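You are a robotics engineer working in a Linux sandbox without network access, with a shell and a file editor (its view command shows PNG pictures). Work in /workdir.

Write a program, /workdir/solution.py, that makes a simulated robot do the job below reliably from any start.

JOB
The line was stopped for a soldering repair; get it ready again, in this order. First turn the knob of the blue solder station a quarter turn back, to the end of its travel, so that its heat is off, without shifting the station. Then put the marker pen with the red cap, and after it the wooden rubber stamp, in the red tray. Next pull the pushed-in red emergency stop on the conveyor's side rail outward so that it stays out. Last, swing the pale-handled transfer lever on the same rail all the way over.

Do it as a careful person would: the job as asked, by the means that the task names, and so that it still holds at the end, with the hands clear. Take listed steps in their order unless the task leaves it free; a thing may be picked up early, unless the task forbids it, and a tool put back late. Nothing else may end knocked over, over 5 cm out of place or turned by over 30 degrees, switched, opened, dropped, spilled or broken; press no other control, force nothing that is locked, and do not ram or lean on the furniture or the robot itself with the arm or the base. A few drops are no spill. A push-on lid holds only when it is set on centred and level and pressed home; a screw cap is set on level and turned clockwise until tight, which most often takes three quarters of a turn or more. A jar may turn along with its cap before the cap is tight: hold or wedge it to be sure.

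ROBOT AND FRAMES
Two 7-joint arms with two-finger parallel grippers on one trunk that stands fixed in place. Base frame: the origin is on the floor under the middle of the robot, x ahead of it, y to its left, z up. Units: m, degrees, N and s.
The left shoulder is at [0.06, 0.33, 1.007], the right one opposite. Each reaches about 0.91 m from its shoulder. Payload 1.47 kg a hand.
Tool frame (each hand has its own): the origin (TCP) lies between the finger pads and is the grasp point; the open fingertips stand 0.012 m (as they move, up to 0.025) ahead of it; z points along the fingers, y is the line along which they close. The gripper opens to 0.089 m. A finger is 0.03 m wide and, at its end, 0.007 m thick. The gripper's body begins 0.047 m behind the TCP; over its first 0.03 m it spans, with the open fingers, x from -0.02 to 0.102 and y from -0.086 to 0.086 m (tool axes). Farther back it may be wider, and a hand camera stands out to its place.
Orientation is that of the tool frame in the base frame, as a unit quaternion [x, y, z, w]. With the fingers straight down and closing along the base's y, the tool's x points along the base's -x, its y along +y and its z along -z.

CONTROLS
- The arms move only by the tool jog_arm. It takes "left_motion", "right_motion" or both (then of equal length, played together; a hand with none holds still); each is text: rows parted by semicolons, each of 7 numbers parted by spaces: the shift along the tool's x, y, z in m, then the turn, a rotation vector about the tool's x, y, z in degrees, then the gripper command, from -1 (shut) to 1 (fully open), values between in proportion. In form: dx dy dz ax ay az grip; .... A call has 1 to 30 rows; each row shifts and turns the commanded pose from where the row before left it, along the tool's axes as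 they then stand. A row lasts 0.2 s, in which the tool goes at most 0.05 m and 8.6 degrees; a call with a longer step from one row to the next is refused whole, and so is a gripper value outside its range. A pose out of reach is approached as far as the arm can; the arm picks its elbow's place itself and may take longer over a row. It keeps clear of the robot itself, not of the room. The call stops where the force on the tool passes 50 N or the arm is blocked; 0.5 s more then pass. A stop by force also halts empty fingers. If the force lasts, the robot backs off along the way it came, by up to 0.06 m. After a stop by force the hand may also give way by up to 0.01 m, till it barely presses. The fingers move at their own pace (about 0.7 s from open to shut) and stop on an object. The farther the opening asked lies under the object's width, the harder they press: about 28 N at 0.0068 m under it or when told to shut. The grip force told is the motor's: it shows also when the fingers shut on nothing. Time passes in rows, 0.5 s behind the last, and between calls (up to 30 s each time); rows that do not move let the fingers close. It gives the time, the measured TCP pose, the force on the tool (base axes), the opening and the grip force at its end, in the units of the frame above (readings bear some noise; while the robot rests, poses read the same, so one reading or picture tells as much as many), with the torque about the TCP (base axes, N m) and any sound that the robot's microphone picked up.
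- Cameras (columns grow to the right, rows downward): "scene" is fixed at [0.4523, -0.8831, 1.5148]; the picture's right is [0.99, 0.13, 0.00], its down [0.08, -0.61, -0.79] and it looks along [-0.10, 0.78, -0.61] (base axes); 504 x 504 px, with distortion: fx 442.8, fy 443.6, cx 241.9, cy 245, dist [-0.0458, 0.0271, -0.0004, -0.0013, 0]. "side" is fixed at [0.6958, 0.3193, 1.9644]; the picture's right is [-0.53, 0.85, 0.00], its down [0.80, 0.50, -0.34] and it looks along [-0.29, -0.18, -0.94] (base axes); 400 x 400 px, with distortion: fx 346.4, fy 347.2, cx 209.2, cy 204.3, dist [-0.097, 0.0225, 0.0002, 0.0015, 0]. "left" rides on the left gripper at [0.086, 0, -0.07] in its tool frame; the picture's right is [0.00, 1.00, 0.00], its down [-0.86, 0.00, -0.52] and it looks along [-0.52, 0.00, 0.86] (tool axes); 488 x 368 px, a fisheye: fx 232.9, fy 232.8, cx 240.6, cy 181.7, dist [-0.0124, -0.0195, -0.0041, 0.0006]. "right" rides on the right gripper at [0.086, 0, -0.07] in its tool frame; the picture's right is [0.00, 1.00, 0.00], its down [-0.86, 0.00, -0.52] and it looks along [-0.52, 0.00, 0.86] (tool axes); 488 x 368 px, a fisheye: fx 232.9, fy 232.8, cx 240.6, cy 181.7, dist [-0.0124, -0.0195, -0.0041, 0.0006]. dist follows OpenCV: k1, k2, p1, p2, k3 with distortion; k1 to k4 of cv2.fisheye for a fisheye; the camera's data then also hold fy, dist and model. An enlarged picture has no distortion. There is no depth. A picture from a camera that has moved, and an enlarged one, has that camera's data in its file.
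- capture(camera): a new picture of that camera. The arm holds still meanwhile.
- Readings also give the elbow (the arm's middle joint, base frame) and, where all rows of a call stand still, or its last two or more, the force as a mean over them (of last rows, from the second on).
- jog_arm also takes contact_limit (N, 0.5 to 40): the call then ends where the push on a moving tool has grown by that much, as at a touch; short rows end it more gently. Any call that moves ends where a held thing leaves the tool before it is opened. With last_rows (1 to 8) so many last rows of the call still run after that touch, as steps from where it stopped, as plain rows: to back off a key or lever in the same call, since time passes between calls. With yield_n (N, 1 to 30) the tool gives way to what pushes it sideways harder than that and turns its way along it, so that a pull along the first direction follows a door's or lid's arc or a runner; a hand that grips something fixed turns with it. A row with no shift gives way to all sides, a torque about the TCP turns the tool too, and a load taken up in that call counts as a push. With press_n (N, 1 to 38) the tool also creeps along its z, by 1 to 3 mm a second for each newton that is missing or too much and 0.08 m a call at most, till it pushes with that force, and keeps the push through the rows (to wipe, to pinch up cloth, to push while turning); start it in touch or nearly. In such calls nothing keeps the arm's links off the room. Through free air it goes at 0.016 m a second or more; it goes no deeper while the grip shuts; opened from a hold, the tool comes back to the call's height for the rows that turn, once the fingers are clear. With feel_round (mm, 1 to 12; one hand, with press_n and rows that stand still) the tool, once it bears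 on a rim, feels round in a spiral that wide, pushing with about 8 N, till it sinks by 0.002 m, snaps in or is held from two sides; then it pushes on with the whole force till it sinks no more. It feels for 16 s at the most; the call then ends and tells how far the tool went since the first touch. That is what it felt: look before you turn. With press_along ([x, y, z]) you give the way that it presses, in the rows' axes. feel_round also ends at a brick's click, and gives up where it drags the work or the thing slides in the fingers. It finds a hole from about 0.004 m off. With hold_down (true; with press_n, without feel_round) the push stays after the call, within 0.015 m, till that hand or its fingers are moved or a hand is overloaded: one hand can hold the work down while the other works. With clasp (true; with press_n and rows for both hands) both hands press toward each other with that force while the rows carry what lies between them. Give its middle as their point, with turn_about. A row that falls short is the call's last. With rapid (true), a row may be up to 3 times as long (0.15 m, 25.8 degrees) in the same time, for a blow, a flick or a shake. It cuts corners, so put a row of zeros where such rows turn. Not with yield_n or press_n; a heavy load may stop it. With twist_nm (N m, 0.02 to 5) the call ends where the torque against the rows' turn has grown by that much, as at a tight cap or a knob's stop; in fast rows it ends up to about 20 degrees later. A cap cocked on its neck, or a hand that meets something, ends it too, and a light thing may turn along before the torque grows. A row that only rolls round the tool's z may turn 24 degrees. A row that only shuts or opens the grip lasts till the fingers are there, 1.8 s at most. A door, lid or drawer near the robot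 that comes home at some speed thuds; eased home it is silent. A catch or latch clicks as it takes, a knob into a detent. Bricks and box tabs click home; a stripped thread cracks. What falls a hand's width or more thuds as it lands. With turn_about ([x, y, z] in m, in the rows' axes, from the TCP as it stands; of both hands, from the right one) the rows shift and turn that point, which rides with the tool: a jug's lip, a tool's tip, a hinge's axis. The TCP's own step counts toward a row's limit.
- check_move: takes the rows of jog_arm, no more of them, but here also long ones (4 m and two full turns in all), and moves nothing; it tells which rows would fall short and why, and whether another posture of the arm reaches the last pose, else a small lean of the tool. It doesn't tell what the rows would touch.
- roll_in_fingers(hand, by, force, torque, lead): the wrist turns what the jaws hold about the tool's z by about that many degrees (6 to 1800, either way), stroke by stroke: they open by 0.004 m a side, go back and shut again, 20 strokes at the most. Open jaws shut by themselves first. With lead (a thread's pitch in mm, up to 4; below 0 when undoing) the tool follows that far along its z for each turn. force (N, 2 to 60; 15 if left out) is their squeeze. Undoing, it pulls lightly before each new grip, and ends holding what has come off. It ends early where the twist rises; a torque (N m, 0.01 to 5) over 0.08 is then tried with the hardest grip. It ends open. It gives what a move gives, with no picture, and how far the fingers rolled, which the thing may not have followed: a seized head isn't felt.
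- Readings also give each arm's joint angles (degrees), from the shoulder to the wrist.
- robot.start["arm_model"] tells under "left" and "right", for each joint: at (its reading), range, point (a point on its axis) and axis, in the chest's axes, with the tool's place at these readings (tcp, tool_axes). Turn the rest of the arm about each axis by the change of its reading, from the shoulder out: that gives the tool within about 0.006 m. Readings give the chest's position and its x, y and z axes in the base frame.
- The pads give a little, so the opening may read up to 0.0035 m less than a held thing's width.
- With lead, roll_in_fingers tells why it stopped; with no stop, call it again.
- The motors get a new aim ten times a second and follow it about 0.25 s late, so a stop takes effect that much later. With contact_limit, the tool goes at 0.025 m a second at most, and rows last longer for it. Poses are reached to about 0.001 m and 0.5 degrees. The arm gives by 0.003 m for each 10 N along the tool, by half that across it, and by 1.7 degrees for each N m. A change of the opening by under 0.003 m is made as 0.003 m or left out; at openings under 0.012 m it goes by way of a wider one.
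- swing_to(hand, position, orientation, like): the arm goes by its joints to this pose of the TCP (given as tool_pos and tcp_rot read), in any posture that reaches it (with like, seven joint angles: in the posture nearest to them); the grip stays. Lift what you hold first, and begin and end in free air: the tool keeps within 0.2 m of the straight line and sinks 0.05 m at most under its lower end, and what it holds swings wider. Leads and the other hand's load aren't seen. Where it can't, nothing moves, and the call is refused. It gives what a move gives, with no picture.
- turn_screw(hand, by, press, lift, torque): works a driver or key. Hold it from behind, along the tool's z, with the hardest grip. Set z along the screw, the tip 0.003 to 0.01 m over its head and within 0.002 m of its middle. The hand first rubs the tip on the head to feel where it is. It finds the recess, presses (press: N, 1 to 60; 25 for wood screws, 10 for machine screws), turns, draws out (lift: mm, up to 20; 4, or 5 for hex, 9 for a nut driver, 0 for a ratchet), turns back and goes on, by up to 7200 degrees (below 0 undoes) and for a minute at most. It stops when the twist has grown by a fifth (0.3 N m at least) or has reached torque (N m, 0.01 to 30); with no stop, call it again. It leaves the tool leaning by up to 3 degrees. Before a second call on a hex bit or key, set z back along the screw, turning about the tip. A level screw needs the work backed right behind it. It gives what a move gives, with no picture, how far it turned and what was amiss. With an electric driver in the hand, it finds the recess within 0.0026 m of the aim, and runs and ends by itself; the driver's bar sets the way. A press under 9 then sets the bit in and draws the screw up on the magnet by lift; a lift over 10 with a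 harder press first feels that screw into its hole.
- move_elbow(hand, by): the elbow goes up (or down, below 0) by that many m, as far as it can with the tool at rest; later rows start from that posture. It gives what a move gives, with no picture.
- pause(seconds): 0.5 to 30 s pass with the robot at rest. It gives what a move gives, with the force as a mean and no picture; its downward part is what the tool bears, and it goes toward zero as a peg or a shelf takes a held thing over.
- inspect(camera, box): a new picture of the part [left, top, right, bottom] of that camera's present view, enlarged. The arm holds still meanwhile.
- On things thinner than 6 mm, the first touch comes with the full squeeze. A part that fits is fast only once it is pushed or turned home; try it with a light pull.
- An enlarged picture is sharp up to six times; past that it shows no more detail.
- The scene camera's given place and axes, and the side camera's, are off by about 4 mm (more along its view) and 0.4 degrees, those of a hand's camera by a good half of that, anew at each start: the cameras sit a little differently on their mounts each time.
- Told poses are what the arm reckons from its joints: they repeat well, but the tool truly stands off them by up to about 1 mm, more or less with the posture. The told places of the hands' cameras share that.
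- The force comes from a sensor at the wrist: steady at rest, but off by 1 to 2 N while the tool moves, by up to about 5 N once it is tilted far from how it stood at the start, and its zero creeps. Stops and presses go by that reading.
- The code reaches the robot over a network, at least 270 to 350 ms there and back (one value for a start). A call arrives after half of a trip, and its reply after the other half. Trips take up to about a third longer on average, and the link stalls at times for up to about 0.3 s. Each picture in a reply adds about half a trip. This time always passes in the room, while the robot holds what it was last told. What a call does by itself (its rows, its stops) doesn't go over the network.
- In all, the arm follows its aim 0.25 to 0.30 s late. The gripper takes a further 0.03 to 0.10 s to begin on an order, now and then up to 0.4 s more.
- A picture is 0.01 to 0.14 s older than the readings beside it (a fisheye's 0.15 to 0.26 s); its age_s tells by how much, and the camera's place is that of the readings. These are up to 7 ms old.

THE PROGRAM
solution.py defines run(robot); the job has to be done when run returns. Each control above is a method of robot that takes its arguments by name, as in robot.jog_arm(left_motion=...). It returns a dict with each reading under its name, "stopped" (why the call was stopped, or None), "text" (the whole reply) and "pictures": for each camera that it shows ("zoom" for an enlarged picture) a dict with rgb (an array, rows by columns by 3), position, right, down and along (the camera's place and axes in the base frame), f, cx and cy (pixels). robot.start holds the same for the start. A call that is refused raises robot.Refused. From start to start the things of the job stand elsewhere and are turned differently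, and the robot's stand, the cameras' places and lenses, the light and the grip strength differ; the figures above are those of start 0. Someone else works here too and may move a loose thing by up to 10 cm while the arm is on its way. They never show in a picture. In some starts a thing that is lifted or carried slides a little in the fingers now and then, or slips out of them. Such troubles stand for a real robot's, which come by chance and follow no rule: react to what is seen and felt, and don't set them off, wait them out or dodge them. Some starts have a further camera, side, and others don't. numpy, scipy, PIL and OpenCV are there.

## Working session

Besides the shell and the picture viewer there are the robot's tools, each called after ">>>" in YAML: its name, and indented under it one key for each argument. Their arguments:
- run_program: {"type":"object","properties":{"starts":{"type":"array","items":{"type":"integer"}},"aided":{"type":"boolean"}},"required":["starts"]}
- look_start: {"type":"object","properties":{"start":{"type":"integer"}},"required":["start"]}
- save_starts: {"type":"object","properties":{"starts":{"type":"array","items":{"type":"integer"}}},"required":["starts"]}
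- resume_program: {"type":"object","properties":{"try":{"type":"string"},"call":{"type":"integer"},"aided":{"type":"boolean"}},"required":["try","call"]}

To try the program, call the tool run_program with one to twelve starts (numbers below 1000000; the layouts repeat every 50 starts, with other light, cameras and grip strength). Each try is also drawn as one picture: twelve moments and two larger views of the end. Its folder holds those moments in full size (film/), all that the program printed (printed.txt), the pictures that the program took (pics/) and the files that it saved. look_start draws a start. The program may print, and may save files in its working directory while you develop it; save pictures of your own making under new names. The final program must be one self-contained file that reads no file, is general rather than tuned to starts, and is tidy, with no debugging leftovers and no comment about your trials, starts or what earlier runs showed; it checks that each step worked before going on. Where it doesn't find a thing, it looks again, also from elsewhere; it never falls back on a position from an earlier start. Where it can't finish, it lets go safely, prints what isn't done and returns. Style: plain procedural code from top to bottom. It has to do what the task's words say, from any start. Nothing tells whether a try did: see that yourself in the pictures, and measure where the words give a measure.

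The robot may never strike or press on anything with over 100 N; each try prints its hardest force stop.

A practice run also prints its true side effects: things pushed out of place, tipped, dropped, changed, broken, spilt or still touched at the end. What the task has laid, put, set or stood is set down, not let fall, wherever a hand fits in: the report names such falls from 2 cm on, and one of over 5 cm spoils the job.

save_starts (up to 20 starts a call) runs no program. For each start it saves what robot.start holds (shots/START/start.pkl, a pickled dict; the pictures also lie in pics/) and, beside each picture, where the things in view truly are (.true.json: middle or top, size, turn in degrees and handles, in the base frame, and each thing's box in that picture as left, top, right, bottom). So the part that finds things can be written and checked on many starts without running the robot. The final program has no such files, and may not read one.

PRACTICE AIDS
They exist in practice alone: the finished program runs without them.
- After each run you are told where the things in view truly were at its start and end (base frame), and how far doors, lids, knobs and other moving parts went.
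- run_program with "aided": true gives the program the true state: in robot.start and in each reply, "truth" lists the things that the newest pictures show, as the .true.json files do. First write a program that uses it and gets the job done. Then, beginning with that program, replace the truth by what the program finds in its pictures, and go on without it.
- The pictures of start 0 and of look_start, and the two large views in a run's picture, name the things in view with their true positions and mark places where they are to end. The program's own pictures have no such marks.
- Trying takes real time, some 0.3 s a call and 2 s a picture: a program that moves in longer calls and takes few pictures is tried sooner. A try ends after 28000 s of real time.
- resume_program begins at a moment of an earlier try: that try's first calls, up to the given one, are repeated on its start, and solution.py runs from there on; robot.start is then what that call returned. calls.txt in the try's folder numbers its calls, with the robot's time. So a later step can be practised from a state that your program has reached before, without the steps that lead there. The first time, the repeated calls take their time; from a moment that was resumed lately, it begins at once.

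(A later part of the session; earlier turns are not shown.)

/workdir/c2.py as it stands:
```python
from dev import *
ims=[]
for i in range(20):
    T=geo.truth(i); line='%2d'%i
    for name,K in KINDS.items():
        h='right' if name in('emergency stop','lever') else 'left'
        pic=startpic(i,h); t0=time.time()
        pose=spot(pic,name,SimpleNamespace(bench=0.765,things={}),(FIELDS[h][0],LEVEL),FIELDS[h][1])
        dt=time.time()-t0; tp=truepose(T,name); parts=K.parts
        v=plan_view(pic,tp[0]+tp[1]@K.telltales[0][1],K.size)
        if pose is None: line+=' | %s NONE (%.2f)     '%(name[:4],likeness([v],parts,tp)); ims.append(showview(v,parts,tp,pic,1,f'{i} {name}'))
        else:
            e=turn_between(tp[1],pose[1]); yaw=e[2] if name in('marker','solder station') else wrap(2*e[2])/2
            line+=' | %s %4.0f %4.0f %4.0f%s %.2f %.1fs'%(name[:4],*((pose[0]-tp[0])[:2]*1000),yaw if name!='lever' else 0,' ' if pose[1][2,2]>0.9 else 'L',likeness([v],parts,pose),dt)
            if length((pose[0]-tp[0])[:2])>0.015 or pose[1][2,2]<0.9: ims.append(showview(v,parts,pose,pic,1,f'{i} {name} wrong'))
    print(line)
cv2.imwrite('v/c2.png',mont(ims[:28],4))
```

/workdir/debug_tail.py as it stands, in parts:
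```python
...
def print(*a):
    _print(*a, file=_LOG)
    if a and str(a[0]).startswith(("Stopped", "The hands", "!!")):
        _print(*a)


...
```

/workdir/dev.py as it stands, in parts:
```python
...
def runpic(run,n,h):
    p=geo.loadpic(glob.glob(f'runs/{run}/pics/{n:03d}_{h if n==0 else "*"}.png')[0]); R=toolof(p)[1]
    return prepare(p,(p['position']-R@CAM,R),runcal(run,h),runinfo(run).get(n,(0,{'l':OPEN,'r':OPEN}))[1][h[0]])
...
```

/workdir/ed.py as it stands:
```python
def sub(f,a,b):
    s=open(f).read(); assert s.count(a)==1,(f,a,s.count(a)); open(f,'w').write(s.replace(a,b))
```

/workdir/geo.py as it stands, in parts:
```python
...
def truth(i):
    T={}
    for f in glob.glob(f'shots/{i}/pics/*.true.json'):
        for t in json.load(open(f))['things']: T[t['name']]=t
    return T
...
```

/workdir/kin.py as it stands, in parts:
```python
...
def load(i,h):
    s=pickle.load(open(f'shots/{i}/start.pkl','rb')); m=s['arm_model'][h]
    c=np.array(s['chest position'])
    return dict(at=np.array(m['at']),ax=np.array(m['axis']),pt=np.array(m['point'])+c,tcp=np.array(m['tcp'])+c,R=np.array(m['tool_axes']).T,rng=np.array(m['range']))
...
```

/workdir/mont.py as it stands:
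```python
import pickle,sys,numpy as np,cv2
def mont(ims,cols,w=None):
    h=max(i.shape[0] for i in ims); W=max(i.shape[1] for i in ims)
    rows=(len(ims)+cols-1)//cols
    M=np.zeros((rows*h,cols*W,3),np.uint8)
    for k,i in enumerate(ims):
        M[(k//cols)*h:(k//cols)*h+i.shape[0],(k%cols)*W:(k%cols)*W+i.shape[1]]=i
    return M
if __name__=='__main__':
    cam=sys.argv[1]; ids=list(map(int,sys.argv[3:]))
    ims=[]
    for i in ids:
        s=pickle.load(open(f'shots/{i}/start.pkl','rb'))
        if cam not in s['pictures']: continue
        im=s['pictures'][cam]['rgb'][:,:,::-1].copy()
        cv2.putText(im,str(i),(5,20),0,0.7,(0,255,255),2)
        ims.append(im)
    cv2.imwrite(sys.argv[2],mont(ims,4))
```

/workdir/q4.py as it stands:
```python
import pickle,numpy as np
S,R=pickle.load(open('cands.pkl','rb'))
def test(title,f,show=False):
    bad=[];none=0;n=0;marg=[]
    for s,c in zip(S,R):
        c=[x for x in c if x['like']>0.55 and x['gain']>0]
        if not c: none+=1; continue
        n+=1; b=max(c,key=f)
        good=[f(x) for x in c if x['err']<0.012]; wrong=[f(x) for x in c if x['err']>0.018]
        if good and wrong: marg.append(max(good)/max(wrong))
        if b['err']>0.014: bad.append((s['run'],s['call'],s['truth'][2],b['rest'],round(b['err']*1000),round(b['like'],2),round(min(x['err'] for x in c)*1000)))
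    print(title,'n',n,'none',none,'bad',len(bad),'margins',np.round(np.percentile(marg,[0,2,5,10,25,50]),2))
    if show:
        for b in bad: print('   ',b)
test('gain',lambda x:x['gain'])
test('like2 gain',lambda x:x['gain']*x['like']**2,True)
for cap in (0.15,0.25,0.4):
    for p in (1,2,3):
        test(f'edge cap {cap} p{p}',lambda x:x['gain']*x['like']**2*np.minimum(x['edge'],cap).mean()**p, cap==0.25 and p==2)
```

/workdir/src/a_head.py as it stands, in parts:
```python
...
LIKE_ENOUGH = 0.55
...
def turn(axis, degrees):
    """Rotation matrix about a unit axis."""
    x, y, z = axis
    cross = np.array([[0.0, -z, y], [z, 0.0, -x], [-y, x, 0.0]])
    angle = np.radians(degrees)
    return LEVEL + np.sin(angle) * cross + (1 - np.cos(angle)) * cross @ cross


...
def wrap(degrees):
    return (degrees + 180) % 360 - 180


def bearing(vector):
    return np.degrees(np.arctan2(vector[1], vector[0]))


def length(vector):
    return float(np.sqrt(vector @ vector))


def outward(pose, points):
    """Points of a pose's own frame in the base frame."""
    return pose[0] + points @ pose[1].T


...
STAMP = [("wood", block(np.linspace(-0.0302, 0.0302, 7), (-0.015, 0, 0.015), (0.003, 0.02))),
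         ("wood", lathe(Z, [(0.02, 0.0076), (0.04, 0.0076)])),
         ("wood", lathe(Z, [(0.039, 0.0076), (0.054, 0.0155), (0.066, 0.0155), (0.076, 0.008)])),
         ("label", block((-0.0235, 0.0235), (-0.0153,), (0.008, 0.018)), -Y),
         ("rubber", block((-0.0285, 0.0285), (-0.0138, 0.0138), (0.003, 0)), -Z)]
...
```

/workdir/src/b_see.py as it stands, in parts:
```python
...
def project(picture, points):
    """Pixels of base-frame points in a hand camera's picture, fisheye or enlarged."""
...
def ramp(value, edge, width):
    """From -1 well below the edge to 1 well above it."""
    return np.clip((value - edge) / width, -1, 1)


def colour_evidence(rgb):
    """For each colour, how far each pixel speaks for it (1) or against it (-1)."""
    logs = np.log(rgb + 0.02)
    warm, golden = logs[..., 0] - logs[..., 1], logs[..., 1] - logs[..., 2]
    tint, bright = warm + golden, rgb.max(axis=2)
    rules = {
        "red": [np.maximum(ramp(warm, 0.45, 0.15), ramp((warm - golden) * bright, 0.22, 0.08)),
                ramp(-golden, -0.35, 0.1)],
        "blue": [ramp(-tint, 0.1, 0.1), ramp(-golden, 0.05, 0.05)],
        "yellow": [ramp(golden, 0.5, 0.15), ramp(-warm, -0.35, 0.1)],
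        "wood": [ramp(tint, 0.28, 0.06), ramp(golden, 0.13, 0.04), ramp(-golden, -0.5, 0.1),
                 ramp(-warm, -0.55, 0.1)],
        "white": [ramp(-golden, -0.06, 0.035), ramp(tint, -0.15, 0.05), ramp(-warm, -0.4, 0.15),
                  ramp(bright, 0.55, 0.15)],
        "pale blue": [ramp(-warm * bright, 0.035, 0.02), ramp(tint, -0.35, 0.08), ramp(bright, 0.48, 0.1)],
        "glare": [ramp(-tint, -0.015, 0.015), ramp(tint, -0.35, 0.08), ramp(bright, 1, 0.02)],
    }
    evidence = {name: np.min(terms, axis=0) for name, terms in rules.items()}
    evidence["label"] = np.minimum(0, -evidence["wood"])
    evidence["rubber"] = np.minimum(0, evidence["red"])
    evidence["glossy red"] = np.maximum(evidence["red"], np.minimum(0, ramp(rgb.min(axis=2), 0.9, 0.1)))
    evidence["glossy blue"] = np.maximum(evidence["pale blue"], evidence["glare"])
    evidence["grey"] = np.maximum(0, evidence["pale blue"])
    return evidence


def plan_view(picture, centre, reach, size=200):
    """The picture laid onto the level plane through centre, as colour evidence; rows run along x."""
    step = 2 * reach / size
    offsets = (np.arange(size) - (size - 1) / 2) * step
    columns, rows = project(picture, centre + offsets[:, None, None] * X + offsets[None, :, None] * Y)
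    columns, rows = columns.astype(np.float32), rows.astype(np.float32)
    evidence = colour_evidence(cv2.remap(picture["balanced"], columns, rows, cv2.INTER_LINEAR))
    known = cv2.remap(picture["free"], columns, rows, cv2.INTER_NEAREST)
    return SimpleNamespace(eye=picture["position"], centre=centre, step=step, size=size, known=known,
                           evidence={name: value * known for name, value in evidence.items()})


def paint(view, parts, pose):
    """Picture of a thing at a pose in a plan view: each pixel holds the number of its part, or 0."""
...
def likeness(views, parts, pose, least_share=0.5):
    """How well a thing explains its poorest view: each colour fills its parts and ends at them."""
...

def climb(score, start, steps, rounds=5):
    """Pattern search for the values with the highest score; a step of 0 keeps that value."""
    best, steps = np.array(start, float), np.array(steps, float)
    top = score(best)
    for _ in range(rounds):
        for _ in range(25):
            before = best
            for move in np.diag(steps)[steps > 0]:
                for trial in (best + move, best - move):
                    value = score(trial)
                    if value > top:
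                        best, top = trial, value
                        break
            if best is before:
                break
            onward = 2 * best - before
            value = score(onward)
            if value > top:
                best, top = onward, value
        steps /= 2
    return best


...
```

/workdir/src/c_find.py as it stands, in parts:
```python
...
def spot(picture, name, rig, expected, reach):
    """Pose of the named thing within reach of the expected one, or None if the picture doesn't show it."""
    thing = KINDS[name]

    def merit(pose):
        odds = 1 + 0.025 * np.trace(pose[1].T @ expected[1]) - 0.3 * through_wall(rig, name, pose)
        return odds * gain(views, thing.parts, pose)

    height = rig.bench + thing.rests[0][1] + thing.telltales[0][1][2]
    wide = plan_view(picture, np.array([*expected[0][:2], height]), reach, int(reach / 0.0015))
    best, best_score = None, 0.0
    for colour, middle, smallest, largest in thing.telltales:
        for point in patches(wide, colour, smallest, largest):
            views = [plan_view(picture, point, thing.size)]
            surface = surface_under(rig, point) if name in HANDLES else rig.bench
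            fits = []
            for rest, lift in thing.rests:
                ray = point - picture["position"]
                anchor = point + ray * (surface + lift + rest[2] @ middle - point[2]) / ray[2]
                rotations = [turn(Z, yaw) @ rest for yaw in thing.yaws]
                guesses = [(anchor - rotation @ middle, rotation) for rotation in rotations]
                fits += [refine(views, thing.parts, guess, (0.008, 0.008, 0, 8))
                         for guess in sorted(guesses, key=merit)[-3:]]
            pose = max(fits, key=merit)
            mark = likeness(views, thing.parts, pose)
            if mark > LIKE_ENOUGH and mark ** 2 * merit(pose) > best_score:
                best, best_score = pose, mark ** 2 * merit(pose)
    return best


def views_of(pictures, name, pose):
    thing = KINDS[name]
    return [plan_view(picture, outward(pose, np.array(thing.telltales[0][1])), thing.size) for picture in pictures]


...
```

```bash
cd /workdir && cat > q5.py <<'E'
from dev import *
S,R=pickle.load(open('cands.pkl','rb'))
for s,c in zip(S,R):
    if (s['run'],s['call']) in (('011_start0',105),('011_start0',94),('010_start10',7)):
        print(s['run'],s['call']); seen=set()
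        for x in sorted(c,key=lambda x:-x['gain']):
            k=(x['rest'],round(x['err']*500))
            if k in seen or x['like']<0.55: continue
            seen.add(k); print('  ',x['rest'],'err %.0f gain %.2f like %.2f'%(x['err']*1000,x['gain']*1000,x['like']),np.percentile(x['edge'],[10,25,50,75]).round(2))
# colour statistics: on the wood and in a ring round it
rows=[]
for s,c in zip(S,R):
    g=[x for x in c if x['err']<0.005 and x['like']>0.7]
    if not g: continue
    f=max(g,key=lambda x:x['gain'])['pose']; pic=runpic(s['run'],s['n'],'left'); v=views_of([pic],'stamp',f)[0]
    o=(np.arange(v.size)-(v.size-1)/2)*v.step
    cc,r=project(pic,v.centre+o[:,None,None]*X+o[None,:,None]*Y)
    rgb=cv2.remap(pic['balanced'],cc.astype(np.float32),r.astype(np.float32),cv2.INTER_LINEAR); L=np.log(rgb+0.02)
    warm,gold=L[...,0]-L[...,1],L[...,1]-L[...,2]; tint=warm+gold
    lab=paint(v,STAMP,f); wood=cv2.erode(np.isin(lab,(1,2,3)).astype(np.uint8),np.ones((5,5),np.uint8))>0
    ins=(lab>0).astype(np.uint8); ring=(cv2.dilate(ins,np.ones((31,31),np.uint8))>cv2.dilate(ins,np.ones((9,9),np.uint8)))&(v.evidence['red']<0)&(v.known>0)&(warm<0.4)
    wood&=v.known>0
    if wood.sum()<50 or ring.sum()<50: continue
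    rows.append([*np.percentile(tint[wood],[10,50]),*np.percentile(gold[wood],[10,50]),*np.percentile(tint[ring],[50,90]),*np.percentile(gold[ring],[50,90]),int(s['run'].split('start')[1])])
rows=np.array(rows); print('wood tint10 50, gold10 50 | ring tint50 90, gold50 90')
print(np.percentile(rows[:,:-1],[0,5,25,50,75,95,100],axis=0).round(2))
for k in sorted(set(rows[:,-1])): print(int(k),np.median(rows[rows[:,-1]==k,:-1],axis=0).round(2), rows[rows[:,-1]==k,5].max().round(2))
E
python q5.py
```

```text
010_start10 7
   0 err 6 gain 5.25 like 0.84 [0.05 0.07 0.1  0.16]
   0 err 12 gain 5.21 like 0.83 [0.04 0.07 0.09 0.15]
   0 err 24 gain 5.15 like 0.88 [0.07 0.08 0.1  0.14]
   0 err 21 gain 4.92 like 0.87 [0.06 0.08 0.1  0.14]
   4 err 39 gain 4.87 like 0.87 [0.04 0.06 0.08 0.14]
   3 err 43 gain 4.78 like 0.86 [0.03 0.04 0.09 0.15]
   3 err 51 gain 4.64 like 0.84 [0.03 0.06 0.09 0.15]
   0 err 29 gain 4.51 like 0.85 [0.03 0.04 0.08 0.13]
   3 err 58 gain 4.50 like 0.86 [0.03 0.06 0.09 0.14]
   0 err 33 gain 4.45 like 0.84 [0.04 0.05 0.08 0.13]
   4 err 60 gain 4.42 like 0.86 [0.04 0.06 0.09 0.14]
   4 err 62 gain 4.41 like 0.85 [0.03 0.07 0.09 0.15]
   4 err 70 gain 4.27 like 0.86 [0.04 0.07 0.1  0.15]
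   3 err 80 gain 4.12 like 0.86 [0.05 0.08 0.1  0.15]
   4 err 81 gain 4.11 like 0.86 [0.05 0.08 0.1  0.15]
   3 err 81 gain 4.11 like 0.86 [0.05 0.07 0.1  0.15]
   4 err 81 gain 4.11 like 0.86 [0.05 0.07 0.1  0.15]
   3 err 96 gain 3.99 like 0.88 [0.06 0.08 0.11 0.15]
   3 err 97 gain 3.99 like 0.88 [0.06 0.08 0.11 0.15]
   3 err 104 gain 3.97 like 0.89 [0.06 0.08 0.12 0.15]
   4 err 104 gain 3.96 like 0.89 [0.06 0.08 0.11 0.15]
   4 err 106 gain 3.96 like 0.89 [0.06 0.08 0.12 0.16]
   4 err 111 gain 3.93 like 0.90 [0.07 0.08 0.12 0.15]
   1 err 156 gain 1.79 like 0.65 [0.03 0.04 0.06 0.08]
   2 err 163 gain 1.78 like 0.66 [0.01 0.03 0.07 0.09]
   1 err 151 gain 1.78 like 0.65 [0.02 0.02 0.07 0.09]
   1 err 150 gain 1.77 like 0.65 [0.02 0.03 0.07 0.08]
   2 err 154 gain 1.77 like 0.65 [0.02 0.03 0.06 0.08]
   2 err 157 gain 1.77 like 0.65 [0.03 0.04 0.05 0.08]
   1 err 148 gain 1.76 like 0.64 [0.01 0.03 0.07 0.09]
   2 err 159 gain 1.75 like 0.65 [0.03 0.04 0.06 0.08]
   1 err 146 gain 1.74 like 0.64 [0.01 0.02 0.07 0.09]
   1 err 144 gain 1.74 like 0.64 [0.01 0.02 0.07 0.09]
   1 err 143 gain 1.72 like 0.64 [0.01 0.02 0.07 0.09]
   2 err 147 gain 1.55 like 0.63 [0.02 0.06 0.08 0.12]
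   2 err 138 gain 1.33 like 0.62 [0.02 0.05 0.08 0.14]
   1 err 122 gain 1.24 like 0.59 [0.02 0.04 0.06 0.08]
   2 err 109 gain 0.49 like 0.56 [0.01 0.03 0.07 0.12]
011_start0 94
   0 err 23 gain 1.41 like 0.77 [0.13 0.15 0.38 0.63]
   1 err 26 gain 1.17 like 0.78 [0.06 0.09 0.15 0.5 ]
   1 err 17 gain 1.13 like 0.76 [0.07 0.09 0.16 0.41]
   1 err 16 gain 1.13 like 0.76 [0.07 0.09 0.17 0.42]
   1 err 13 gain 1.06 like 0.73 [0.07 0.11 0.26 0.51]
   1 err 8 gain 1.04 like 0.72 [0.07 0.11 0.3  0.56]
   3 err 7 gain 0.99 like 0.71 [0.09 0.13 0.27 0.48]
   4 err 6 gain 0.99 like 0.81 [0.14 0.22 0.39 0.55]
   4 err 8 gain 0.99 like 0.69 [0.09 0.11 0.27 0.47]
   3 err 10 gain 0.97 like 0.70 [0.07 0.11 0.25 0.52]
   4 err 10 gain 0.97 like 0.71 [0.07 0.1  0.22 0.53]
   4 err 15 gain 0.91 like 0.76 [0.05 0.1  0.2  0.51]
   2 err 20 gain 0.87 like 0.75 [0.05 0.07 0.13 0.4 ]
   3 err 15 gain 0.86 like 0.70 [0.06 0.09 0.19 0.55]
   2 err 6 gain 0.80 like 0.76 [0.09 0.15 0.38 0.61]
   2 err 14 gain 0.79 like 0.75 [0.06 0.09 0.19 0.54]
   2 err 10 gain 0.77 like 0.75 [0.05 0.13 0.31 0.58]
   3 err 18 gain 0.76 like 0.72 [0.05 0.07 0.14 0.43]
   3 err 25 gain 0.75 like 0.63 [0.05 0.07 0.11 0.18]
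   4 err 25 gain 0.75 like 0.64 [0.05 0.07 0.11 0.19]
   3 err 27 gain 0.74 like 0.64 [0.06 0.07 0.11 0.19]
   4 err 27 gain 0.74 like 0.64 [0.06 0.07 0.11 0.18]
   2 err 24 gain 0.64 like 0.66 [0.06 0.11 0.16 0.45]
011_start0 105
   0 err 23 gain 1.50 like 0.74 [0.13 0.19 0.35 0.57]
   1 err 24 gain 1.32 like 0.77 [0.06 0.1  0.18 0.46]
   1 err 16 gain 1.26 like 0.76 [0.06 0.08 0.19 0.4 ]
   1 err 7 gain 1.13 like 0.70 [0.07 0.12 0.32 0.53]
   3 err 7 gain 1.03 like 0.77 [0.13 0.21 0.35 0.52]
   4 err 7 gain 1.03 like 0.77 [0.13 0.21 0.35 0.53]
   4 err 13 gain 0.97 like 0.68 [0.05 0.08 0.23 0.5 ]
   3 err 13 gain 0.97 like 0.68 [0.05 0.07 0.21 0.54]
   4 err 8 gain 0.96 like 0.68 [0.04 0.09 0.22 0.47]
   3 err 13 gain 0.96 like 0.69 [0.07 0.12 0.27 0.46]
   3 err 8 gain 0.96 like 0.69 [0.05 0.09 0.21 0.48]
   3 err 10 gain 0.95 like 0.65 [0.04 0.08 0.19 0.57]
   2 err 19 gain 0.94 like 0.77 [0.05 0.07 0.13 0.39]
   2 err 19 gain 0.94 like 0.78 [0.05 0.07 0.13 0.35]
   3 err 17 gain 0.87 like 0.66 [0.06 0.08 0.15 0.37]
   2 err 11 gain 0.87 like 0.71 [0.06 0.11 0.24 0.55]
   4 err 20 gain 0.85 like 0.69 [0.07 0.08 0.12 0.3 ]
   2 err 6 gain 0.84 like 0.73 [0.05 0.14 0.31 0.56]
   2 err 26 gain 0.67 like 0.66 [0.07 0.11 0.31 0.43]
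   4 err 25 gain 0.64 like 0.70 [0.06 0.08 0.11 0.39]
   3 err 25 gain 0.63 like 0.69 [0.06 0.08 0.11 0.42]
   2 err 13 gain 0.48 like 0.65 [0.07 0.1  0.23 0.5 ]
wood tint10 50, gold10 50 | ring tint50 90, gold50 90
[[0.09 0.36 0.06 0.21 0.08 0.15 0.02 0.03]
 [0.27 0.38 0.15 0.22 0.14 0.16 0.09 0.1 ]
 [0.33 0.41 0.19 0.23 0.15 0.18 0.1  0.12]
 [0.36 0.42 0.2  0.24 0.16 0.19 0.11 0.12]
 [0.39 0.43 0.22 0.25 0.17 0.21 0.12 0.13]
 [0.41 0.45 0.23 0.26 0.19 0.26 0.12 0.14]
 [0.42 0.49 0.25 0.28 0.28 0.41 0.13 0.16]]
0 [0.36 0.43 0.2  0.25 0.18 0.22 0.12 0.13] 0.35
1 [0.38 0.43 0.23 0.26 0.17 0.19 0.12 0.14] 0.25
2 [0.35 0.42 0.2  0.24 0.16 0.18 0.11 0.12] 0.25
3 [0.35 0.42 0.19 0.24 0.16 0.18 0.1  0.12] 0.27
4 [0.4  0.43 0.23 0.25 0.17 0.2  0.12 0.13] 0.26
5 [0.34 0.42 0.18 0.24 0.16 0.21 0.1  0.12] 0.26
6 [0.35 0.41 0.2  0.23 0.18 0.2  0.12 0.13] 0.21
7 [0.32 0.41 0.2  0.24 0.16 0.2  0.11 0.13] 0.23
8 [0.39 0.43 0.22 0.25 0.15 0.17 0.1  0.11] 0.25
10 [0.35 0.41 0.2  0.24 0.16 0.18 0.11 0.12] 0.19
11 [0.4  0.43 0.22 0.25 0.17 0.22 0.11 0.13] 0.3
12 [0.35 0.4  0.2  0.23 0.15 0.18 0.1  0.12] 0.26
19 [0.36 0.4  0.2  0.23 0.16 0.19 0.11 0.13] 0.24
50 [0.27 0.39 0.18 0.22 0.15 0.18 0.1  0.12] 0.23
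51 [0.34 0.39 0.2  0.23 0.16 0.18 0.11 0.12] 0.19
52 [0.36 0.42 0.21 0.25 0.16 0.18 0.11 0.12] 0.37
53 [0.34 0.41 0.19 0.23 0.17 0.19 0.11 0.13] 0.2
54 [0.34 0.41 0.2  0.23 0.15 0.2  0.1  0.12] 0.41
56 [0.35 0.4  0.2  0.22 0.17 0.19 0.11 0.12] 0.2
57 [0.35 0.4  0.2  0.23 0.15 0.18 0.1  0.12] 0.28
```

```bash
cd /workdir && cat ed.py && for g in 0.165 0.185; do sed -i "s/ramp(golden, 0\.[0-9]*, 0.04), ramp(-golden, -0.5/ramp(golden, $g, 0.04), ramp(-golden, -0.5/" src/b_see.py; grep -n '"wood": \[' src/b_see.py; python q3.py; python q4.py | grep -v "cap 0.15\|p1\|p3"; done
```

```text
def sub(f,a,b):
    s=open(f).read(); assert s.count(a)==1,(f,a,s.count(a)); open(f,'w').write(s.replace(a,b))
33:        "wood": [ramp(tint, 0.28, 0.06), ramp(golden, 0.165, 0.04), ramp(-golden, -0.5, 0.1),
gain n 275 none 24 bad 13 margins [0.93 0.98 1.04 1.08 1.25 1.5 ]
like2 gain n 275 none 24 bad 12 margins [0.9  0.97 1.05 1.13 1.47 1.94]
    ('010_start10', 7, 0, 0, 19, 0.85, 1)
    ('010_start54', 5, 0, 4, 112, 0.81, 4)
    ('011_start0', 96, 90, 0, 22, 0.87, 2)
    ('011_start0', 103, 90, 0, 23, 0.85, 1)
    ('011_start0', 105, 90, 0, 22, 0.87, 2)
    ('011_start0', 114, 90, 0, 22, 0.88, 2)
    ('011_start0', 121, 90, 0, 23, 0.87, 2)
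    ('011_start0', 123, 90, 0, 23, 0.88, 2)
    ('011_start1', 39, 0, 3, 18, 0.9, 1)
    ('011_start6', 36, 0, 3, 18, 0.88, 18)
    ('011_start6', 69, 80, 2, 15, 0.76, 10)
    ('011_start8', 38, 0, 4, 18, 0.78, 17)
edge cap 0.25 p2 n 275 none 24 bad 3 margins [0.88 1.14 1.23 1.46 2.13 3.05]
    ('010_start10', 7, 0, 0, 19, 0.85, 1)
    ('011_start6', 36, 0, 4, 18, 0.88, 18)
    ('011_start8', 38, 0, 4, 18, 0.78, 17)
edge cap 0.4 p2 n 275 none 24 bad 4 margins [0.88 1.18 1.32 1.57 2.2  3.34]
33:        "wood": [ramp(tint, 0.28, 0.06), ramp(golden, 0.185, 0.04), ramp(-golden, -0.5, 0.1),
gain n 274 none 25 bad 8 margins [0.78 1.01 1.04 1.1  1.26 1.56]
like2 gain n 274 none 25 bad 16 margins [0.56 0.93 1.04 1.13 1.46 1.96]
    ('010_start10', 3, 0, 3, 18, 0.73, 4)
    ('010_start50', 37, 0, 3, 20, 0.66, 0)
    ('010_start51', 5, 0, 4, 107, 0.91, 2)
    ('010_start53', 5, 0, 3, 109, 0.94, 1)
    ('010_start54', 5, 0, 3, 129, 0.8, 2)
    ('010_start56', 2, 0, 4, 17, 0.76, 1)
    ('011_start0', 16, 0, 3, 17, 0.8, 3)
    ('011_start0', 87, 90, 0, 23, 0.87, 1)
    ('011_start0', 103, 90, 0, 23, 0.86, 1)
    ('011_start0', 121, 90, 0, 22, 0.85, 1)
    ('011_start1', 39, 0, 3, 18, 0.88, 0)
    ('011_start3', 57, 0, 4, 49, 0.75, 2)
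    ('011_start6', 23, 0, 3, 17, 0.86, 3)
    ('011_start6', 36, 0, 3, 18, 0.81, 18)
    ('011_start6', 47, 0, 4, 18, 0.9, 3)
    ('011_start8', 12, 0, 4, 19, 0.73, 3)
edge cap 0.25 p2 n 274 none 25 bad 5 margins [0.8  1.05 1.19 1.41 2.14 3.14]
    ('010_start10', 7, 0, 0, 19, 0.77, 7)
    ('010_start51', 5, 0, 1, 108, 0.89, 2)
    ('010_start54', 5, 0, 3, 129, 0.8, 2)
    ('011_start6', 36, 0, 4, 18, 0.81, 18)
    ('011_start8', 12, 0, 4, 19, 0.73, 3)
edge cap 0.4 p2 n 274 none 25 bad 4 margins [0.85 1.07 1.3  1.57 2.27 3.58]
```

```bash
cd /workdir && cat > q6.py <<'E'
# end-to-end check of spot on the recorded views
from dev import *
from multiprocessing import Pool
cv2.setNumThreads(1)
S=[s for s in pickle.load(open('set.pkl','rb')) if s['name'] in sys.argv[1:]]
def one(s):
    pic=runpic(s['run'],s['n'],'left'); name=s['name']
    rig=SimpleNamespace(bench=0.765,things={'tray':(np.array([*s['tray'][0][:2],0.765]),turn(Z,s['tray'][1]))}); c=np.array(s['truth'][0])
    f=spot(pic,name,rig,(c,turn(Z,s['truth'][1]+90)),0.22)
    if f is None: return None
    return length(outward(f,0.038*Z*(name=='stamp'))-c), abs((bearing(f[1][:,0])-s['truth'][1]+90)%180-90), abs(wrap(bearing(f[1][:,0])-s['truth'][1])), length(pic['position']-c)
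if __name__=='__main__':
    t=time.time()
    with Pool(2) as p: R=p.map(one,S,chunksize=4)
    for name in sys.argv[1:]:
        r=[(s,x) for s,x in zip(S,R) if s['name']==name]; e=np.array([x for s,x in r if x])
        print(name,len(r),'none',len(r)-len(e),'err mm',(np.percentile(e[:,0],[50,90,97])*1000).round(1),'yaw',np.percentile(e[:,1],[50,90,97]).round(1),'%.2fs each'%(2*(time.time()-t)/len(S)))
        for s,x in r:
            if x and (x[0]>0.012 or x[1]>25): print('   ',s['run'],s['call'],s['truth'],'err %.0f yaw %.0f dist %.2f'%(x[0]*1000,x[1],x[3]))
E
sed -i "s/ramp(golden, 0\.[0-9]*, 0.04), ramp(-golden, -0.5/ramp(golden, 0.13, 0.04), ramp(-golden, -0.5/" src/b_see.py; python q6.py marker
python - <<'E'
from ed import sub
sub('src/b_see.py','ramp(golden, 0.13, 0.04)','ramp(golden, 0.16, 0.04)')
sub('src/b_see.py','''    """The picture laid onto the level plane through centre, as colour evidence; rows run along x."""''','''    """The picture laid onto the level plane through centre, as edges and colour evidence; rows run along x."""''')
sub('src/b_see.py','''    evidence = colour_evidence(cv2.remap(picture["balanced"], columns, rows, cv2.INTER_LINEAR))
    known = cv2.remap(picture["free"], columns, rows, cv2.INTER_NEAREST)
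    return SimpleNamespace(eye=picture["position"], centre=centre, step=step, size=size, known=known,
                           evidence={name: value * known for name, value in evidence.items()})
''','''    rgb = cv2.remap(picture["balanced"], columns, rows, cv2.INTER_LINEAR)
    known = cv2.remap(picture["free"], columns, rows, cv2.INTER_NEAREST)
    edges = cv2.morphologyEx(cv2.GaussianBlur(np.log(rgb + 0.05), (0, 0), 1), cv2.MORPH_GRADIENT, np.ones((5, 5)))
    return SimpleNamespace(eye=picture["position"], centre=centre, step=step, size=size, known=known,
                           edges=np.minimum(edges.max(axis=2), 0.35),
                           evidence={name: value * known for name, value in colour_evidence(rgb).items()})
''')
sub('src/b_see.py','''def climb(''','''def sharpness(view, parts, pose):
    """How strong an edge runs along a thing's outline."""
    inside = (paint(view, parts, pose) > 0).astype(np.uint8)
    outline = cv2.morphologyEx(inside, cv2.MORPH_GRADIENT, np.ones((2, 2))) * view.known
    return float((view.edges * outline).sum() / max(1, outline.sum()))


def climb(''')
sub('src/c_find.py','''            pose = max(fits, key=merit)
            mark = likeness(views, thing.parts, pose)
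            if mark > LIKE_ENOUGH and mark ** 2 * merit(pose) > best_score:
                best, best_score = pose, mark ** 2 * merit(pose)
''','''            for pose in fits:
                mark = likeness(views, thing.parts, pose)
                score = merit(pose) * (mark * sharpness(views[0], thing.parts, pose)) ** 2
                if mark > LIKE_ENOUGH and score > best_score:
                    best, best_score = pose, score
''')
E
python q6.py marker stamp; python c2.py | tail -20
```

```text
marker 299 none 34 err mm [ 2.3 12.9 41.4] yaw [0.5 1.5 3.1] 0.11s each
    010_start19 27 [[0.581, 0.195, 0.775], 104.0, 107] err 21 yaw 15 dist 0.20
    010_start19 64 [[0.803, 0.206, 0.779], -170.0, 108] err 17 yaw 2 dist 0.47
    010_start5 40 [[0.664, 0.081, 0.778], -5.0, 0] err 38 yaw 1 dist 0.27
    011_start0 14 [[0.679, 0.305, 0.774], 138.0, 144] err 40 yaw 1 dist 0.26
    011_start0 16 [[0.679, 0.305, 0.774], 138.0, 144] err 42 yaw 1 dist 0.23
    011_start0 18 [[0.679, 0.305, 0.774], 138.0, 144] err 41 yaw 1 dist 0.16
    011_start0 25 [[0.781, 0.266, 0.777], 113.0, 145] err 39 yaw 0 dist 0.23
    011_start0 37 [[0.781, 0.266, 0.777], 113.0, 145] err 36 yaw 2 dist 0.40
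    011_start0 46 [[0.781, 0.266, 0.777], 113.0, 145] err 40 yaw 0 dist 0.25
    011_start0 51 [[0.781, 0.266, 0.777], 113.0, 145] err 36 yaw 0 dist 0.25
    011_start0 65 [[0.784, 0.267, 0.777], 113.0, 162] err 39 yaw 0 dist 0.30
    011_start0 74 [[0.784, 0.267, 0.777], 113.0, 162] err 42 yaw 0 dist 0.24
    011_start0 85 [[0.785, 0.267, 0.777], 113.0, 162] err 41 yaw 1 dist 0.24
    011_start0 96 [[0.785, 0.267, 0.777], 113.0, 162] err 40 yaw 0 dist 0.29
    011_start0 103 [[0.785, 0.267, 0.777], 113.0, 162] err 39 yaw 1 dist 0.27
    011_start2 68 [[0.889, 0.211, 0.778], -159.0, 18] err 14 yaw 1 dist 0.50
    011_start2 79 [[0.889, 0.211, 0.778], -159.0, 18] err 3 yaw 29 dist 0.34
    011_start4 94 [[0.681, 0.275, 0.777], 146.0, 54] err 38 yaw 1 dist 0.26
    011_start6 59 [[0.794, 0.14, 0.779], 158.0, 36] err 41 yaw 2 dist 0.23
    011_start6 69 [[0.794, 0.14, 0.779], 158.0, 36] err 42 yaw 0 dist 0.25
    011_start7 26 [[0.56, 0.133, 0.802], -37.0, 46] err 24 yaw 2 dist 0.37
    011_start7 30 [[0.56, 0.133, 0.802], -37.0, 46] err 137 yaw 10 dist 0.17
    011_start7 37 [[0.571, 0.134, 0.801], -32.0, 72] err 27 yaw 1 dist 0.20
    011_start7 39 [[0.571, 0.134, 0.801], -32.0, 72] err 36 yaw 5 dist 0.22
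    011_start8 57 [[0.648, 0.349, 0.779], -163.0, 126] err 42 yaw 0 dist 0.31
    011_start8 94 [[0.648, 0.349, 0.779], -163.0, 126] err 41 yaw 2 dist 0.31
    011_start8 103 [[0.648, 0.349, 0.779], -163.0, 126] err 42 yaw 0 dist 0.29
    011_start8 105 [[0.648, 0.349, 0.779], -163.0, 126] err 42 yaw 2 dist 0.32
marker 299 none 33 err mm [ 2.2  6.3 36.5] yaw [0.5 1.5 4.1] 0.39s each
    010_start19 27 [[0.581, 0.195, 0.775], 104.0, 107] err 21 yaw 15 dist 0.20
    010_start19 64 [[0.803, 0.206, 0.779], -170.0, 108] err 17 yaw 4 dist 0.47
    010_start5 40 [[0.664, 0.081, 0.778], -5.0, 0] err 38 yaw 1 dist 0.27
    011_start0 37 [[0.781, 0.266, 0.777], 113.0, 145] err 36 yaw 2 dist 0.40
    011_start0 46 [[0.781, 0.266, 0.777], 113.0, 145] err 40 yaw 1 dist 0.25
    011_start0 65 [[0.784, 0.267, 0.777], 113.0, 162] err 39 yaw 0 dist 0.30
    011_start1 71 [[0.756, 0.128, 0.779], -7.0, 55] err 48 yaw 86 dist 0.24
    011_start2 68 [[0.889, 0.211, 0.778], -159.0, 18] err 14 yaw 1 dist 0.50
    011_start6 69 [[0.794, 0.14, 0.779], 158.0, 36] err 42 yaw 0 dist 0.25
    011_start7 26 [[0.56, 0.133, 0.802], -37.0, 46] err 24 yaw 2 dist 0.37
    011_start7 30 [[0.56, 0.133, 0.802], -37.0, 46] err 79 yaw 45 dist 0.17
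    011_start7 37 [[0.571, 0.134, 0.801], -32.0, 72] err 27 yaw 1 dist 0.20
    011_start7 39 [[0.571, 0.134, 0.801], -32.0, 72] err 36 yaw 5 dist 0.22
    011_start8 94 [[0.648, 0.349, 0.779], -163.0, 126] err 40 yaw 0 dist 0.31
    011_start8 105 [[0.648, 0.349, 0.779], -163.0, 126] err 43 yaw 0 dist 0.32
stamp 299 none 24 err mm [2.3 6.1 9.2] yaw [ 1.   7.  13.4] 0.39s each
    010_start10 7 [[0.767, 0.051, 0.803], -145.0, 0] err 17 yaw 14 dist 0.73
    010_start12 7 [[0.526, -0.015, 0.803], 38.0, 0] err 10 yaw 40 dist 0.62
    011_start0 46 [[0.679, 0.303, 0.781], 142.0, 90] err 16 yaw 82 dist 0.26
    011_start6 36 [[0.697, -0.021, 0.803], -54.0, 0] err 18 yaw 4 dist 0.38
    011_start6 69 [[0.736, -0.066, 0.795], 135.0, 80] err 15 yaw 2 dist 0.28
    011_start6 71 [[0.736, -0.066, 0.795], 135.0, 80] err 9 yaw 85 dist 0.25
    011_start7 58 [[0.553, 0.016, 0.781], 56.0, 90] err 6 yaw 82 dist 0.22
 0 | sold   -0    1    0  0.84 0.1s | tray   -2    0    0  0.99 0.0s | mark   -2   -1    1  0.69 0.3s | stam   -2   -0    2  0.94 0.6s | emer    1   -3    0  0.99 0.0s | leve    1   -1    0  1.00 0.0s
 1 | sold    1    4   -0  0.85 0.1s | tray   -2    0   -1  0.98 0.0s | mark   -1    1   -0  0.88 0.2s | stam   -1   -1   -5  0.88 1.2s | emer    1   -1    0  0.99 0.1s | leve    1   -1    0  1.00 0.0s
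 2 | sold    1   -1    0  0.86 0.1s | tray    1   -2    0  0.99 0.0s | mark   -1   -2   -0  0.92 0.3s | stam   -1   -2   -2  0.91 0.6s | emer   -1   -3    0  0.99 0.0s | leve    0    0    0  0.82 0.0s
 3 | sold    1   -2    0  0.83 0.1s | tray    1   -1    1  0.99 0.0s | mark   -1   -3    0  0.91 0.2s | stam   -2   -3    1  0.90 0.6s | emer   -0    0    0  0.99 0.0s | leve    0    0    0  0.95 0.0s
 4 | sold    2    0    0  0.87 0.1s | tray    3   -3    0  0.99 0.0s | mark   -0   -1   -0  0.92 0.2s | stam    2   -2   11  0.87 0.6s | emer   -1   -2    0  0.99 0.0s | leve NONE (-1.00)     
 5 | sold   -1    2    0  0.87 0.1s | tray   -1    0    0  0.99 0.0s | mark   -1    1   -1  0.90 0.2s | stam   -2    1    3  0.92 0.6s | emer   -1   -2   -2  0.98 0.0s | leve NONE (-1.00)     
 6 | sold   -0    0    0  0.83 0.1s | tray   -2   -1    0  0.99 0.0s | mark   -2   -2    0  0.90 0.3s | stam   -2   -1    9  0.89 0.6s | emer    2    1    0  0.99 0.0s | leve    1    1    0  0.97 0.0s
 7 | sold    3    0   -0  0.84 0.1s | tray    3   -2    0  0.99 0.0s | mark    1    1   -1  0.87 0.2s | stam   -1   -1   -2  0.91 0.6s | emer   -1    2    0  0.99 0.1s | leve   -1    1    0  0.99 0.1s
 8 | sold    1    2    0  0.84 0.1s | tray NONE (-1.00)      | mark   -1   -1   -0  0.91 0.2s | stam   -1   -0   -8  0.82 0.6s | emer    1    0   -2  0.99 0.0s | leve NONE (-1.00)     
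 9 | sold    0   -1    0  0.88 0.1s | tray   -1   -2    0  0.98 0.0s | mark   -0   -1   -1  0.89 0.3s | stam   -2   -2    1  0.95 0.6s | emer   -1   -2    0  1.00 0.0s | leve   -1   -1    0  1.00 0.0s
10 | sold   -1    3    0  0.84 0.1s | tray   -1   -0   -0  0.99 0.0s | mark   -2   -1    1  0.92 0.2s | stam   -5    1   -5  0.82 0.6s | emer   -2   -2    0  1.00 0.0s | leve    1    1    0  0.88 0.0s
11 | sold    1   -1    0  0.84 0.1s | tray    2   -2    0  0.99 0.0s | mark   -0   -2   -1  0.91 0.3s | stam   -1   -1    0  0.92 1.7s | emer    0    1    0  0.99 0.0s | leve   -0    1    0  0.99 0.0s
12 | sold    0    2    0  0.84 0.1s | tray   -4   -1    0  0.97 0.0s | mark   -2   -1   -0  0.92 0.2s | stam   -4   -0    2  0.88 0.5s | emer   -2   -1    0  1.00 0.0s | leve NONE (-1.00)     
13 | sold   -2   -1    1  0.59 0.1s | tray   -2    3    0  0.99 0.0s | mark   -1    3    0  0.93 0.1s | stam   -2    2    2  0.92 0.6s | emer    1    2    1  0.98 0.0s | leve NONE (-1.00)     
14 | sold    0   -2    0  0.84 0.1s | tray   -1   -1    0  0.97 0.0s | mark   -1   -2   -0  0.90 0.3s | stam   -3   -1   -1  0.84 1.1s | emer   -0   -1    0  1.00 0.1s | leve   -0   -1    0  1.00 0.0s
15 | sold   -0    2    0  0.83 0.1s | tray   -0    1   -0  0.96 0.0s | mark    0    1   -0  0.91 0.2s | stam    0    1    5  0.84 1.2s | emer    1   -2    1  0.99 0.0s | leve   -1   -1    0  0.99 0.1s
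16 | sold    1    4    0  0.85 0.1s | tray   -2    1    0  0.99 0.0s | mark   -3    3   -1  0.88 0.2s | stam   -3   -1    7  0.86 0.6s | emer   -2    0    0  0.99 0.0s | leve   -1   -0    0  1.00 0.0s
17 | sold    3    3   -1  0.87 0.1s | tray    3    1   -1  0.99 0.0s | mark    1    1   -0  0.84 0.3s | stam   -1    1    0  0.95 1.1s | emer   -1   -2    1  1.00 0.0s | leve   -1   -0    0  0.99 0.0s
18 | sold    1   -1    0  0.84 0.1s | tray    1   -1   -0  0.99 0.0s | mark   -2   -0   -0  0.93 0.3s | stam   -2   -1    4  0.92 0.6s | emer    0    2    0  0.91 0.0s | leve NONE (-1.00)     
19 | sold   -1   -3    0  0.83 0.1s | tray   -5   -4    0  0.98 0.0s | mark   -4   -3    0  0.89 0.3s | stam   -4   -4   -7  0.89 0.6s | emer   -2   -0    0  0.99 0.0s | leve   -1    1    0  1.00 0.0s
```

```bash
cd /workdir && grep -n "HANDLES" src/*.py stress_tail.py debug_tail.py p1.py | cut -c1-170; cat p1.py; python - <<'E'
import geo
T=geo.truth(0); print(T['rubber stamp'],T['marker pen'],T['red reject tray'])
E
```

```text
src/a_head.py:183:HANDLES = {"marker": (0.017, X, np.outer((0, 0.02, -0.02, 0.045, -0.045), X)), "stamp": (0.031, Z, [0.059 * Z])}
src/c_find.py:29:    if name not in HANDLES or "tray" not in rig.things:
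src/c_find.py:49:            surface = surface_under(rig, point) if name in HANDLES else rig.bench
src/d_plan.py:75:    pose, (width, axis, points) = rig.things[name], HANDLES[name]
src/d_plan.py:130:    fingers = finger_points(HANDLES[name][0] + 0.013)
src/d_plan.py:153:    for opening in HANDLES[name][0] + np.array([0.024, 0.012]):
src/e_move.py:110:                  for name in ("tray", *HANDLES) if name != load)
src/f_tasks.py:116:        if holds(rig, "left", HANDLES[name][0]):
src/f_tasks.py:124:        fingers = outward(tool, finger_points(HANDLES[rig.load.name][0] + 0.013))
src/f_tasks.py:135:    if rig.opening["left"] < HANDLES[name][0]:
src/f_tasks.py:136:        set_fingers(rig, "left", HANDLES[name][0] + 0.013)
src/f_tasks.py:150:    width = HANDLES[name][0]
stress_tail.py:20:            grip = -1 if i < k else 2 * (HANDLES[rig.load.name][0] + 0.013) / OPEN - 1
stress_tail.py:24:        if holds(rig, "left", HANDLES[rig.load.name][0]):
stress_tail.py:25:            set_fingers(rig, "left", HANDLES[rig.load.name][0] + 0.013)
p1.py:17:    for name in HANDLES:
p1.py:18:        t=time.time(); r=plan(rig,name,grips(rig,name,HANDLES[name][0]+0.024)); dt=time.time()-t
p1.py:21:        f=finger_points(HANDLES[name][0]+0.013)
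# planner check on the saved layouts, with random displacements
from dev import *
import sys
rng=np.random.default_rng(int(sys.argv[1])); D=float(sys.argv[2])
def desc(tool): 
    a,t=wound('left',tool); return 'tilt %2.0f j %4.0f span %.3f'%(np.degrees(np.arccos(-tool[1][2,2])),t,length(wrist_of("left",tool)-SHOULDERS['left']))
for i in range(20):
    T=geo.truth(i); rig=SimpleNamespace(bench=0.765,things={n:truepose(T,n) for n in ON_BENCH},load=None,opening={'left':0.03})
    rig.aim={'left':vantage(rig,'left',0)}
    if D:
        for k in range(100):
            n=rng.choice(['tray','tray','marker','stamp']); old=rig.things[n]
            rig.things[n]=moved(old,np.r_[(turn(Z,rng.uniform(0,360))@X)*rng.uniform(0.05,D),rng.uniform(-40,40)])
            if clearance(rig,outward(rig.things[n],KINDS[n].points),n)>0.02 and length((rig.things[n][0]-SHOULDERS['left'])[:2])<0.84: break
            rig.things[n]=old
    line='%2d r %.2f'%(i,length((rig.things['tray'][0]-SHOULDERS['left'])[:2]))
    for name in HANDLES:
        t=time.time(); r=plan(rig,name,grips(rig,name,HANDLES[name][0]+0.024)); dt=time.time()-t
        if r is None: line+=' | %s NONE'%name; continue
        grip,tool=r; g=chain(rig.things[name],grip); new=chain(tool,relative(grip,(np.zeros(3),LEVEL))); rel=relative(rig.things['tray'],new)
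        f=finger_points(HANDLES[name][0]+0.013)
        gap=min(clearance(rig,arm_points(backed(tool,b),f),name) for b in (0,.025,.05))
        path=glide(raised(g,.09),raised(tool,.09),.035,sum(wound('left',tool))-sum(wound('left',g))); sp=[length(wrist_of("left",p)-SHOULDERS['left']) for p in path]
        line+=' | %s > %s at %3.0f %3.0f z%2.0f yaw %4.0f gap %2.0f/%2.0f path %.2f-%.3f %.1fs'%(desc(g),desc(tool),*(rel[0]*1000-[0,0,13 if name=='marker' else 2]),bearing(rel[1][:,0]),gap*1000,1000*clearance(rig,outward(new,KINDS[name].points),name),min(sp),max(sp),dt)
        rig.things[name]=new; rig.aim['left']=backed(tool,0.13)
    print(line)
{'name': 'rubber stamp', 'centre': [0.484, 0.13, 0.803], 'size': [0.062, 0.032, 0.077], 'yaw': 78.0, 'tilt': 0, 'foot_top_z': [0.765, 0.842], 'handles': [[0.484, 0.13, 0.826]], 'box': [175, 137, 214, 176]} {'name': 'marker pen', 'centre': [0.534, 0.295, 0.774], 'size': [0.135, 0.02, 0.018], 'yaw': 163.0, 'tilt': 0, 'foot_top_z': [0.765, 0.783], 'box': [270, 140, 308, 208]} {'name': 'red reject tray', 'top': [0.807, 0.266, 0.769], 'size': [0.184, 0.09], 'yaw': 82.0}
```

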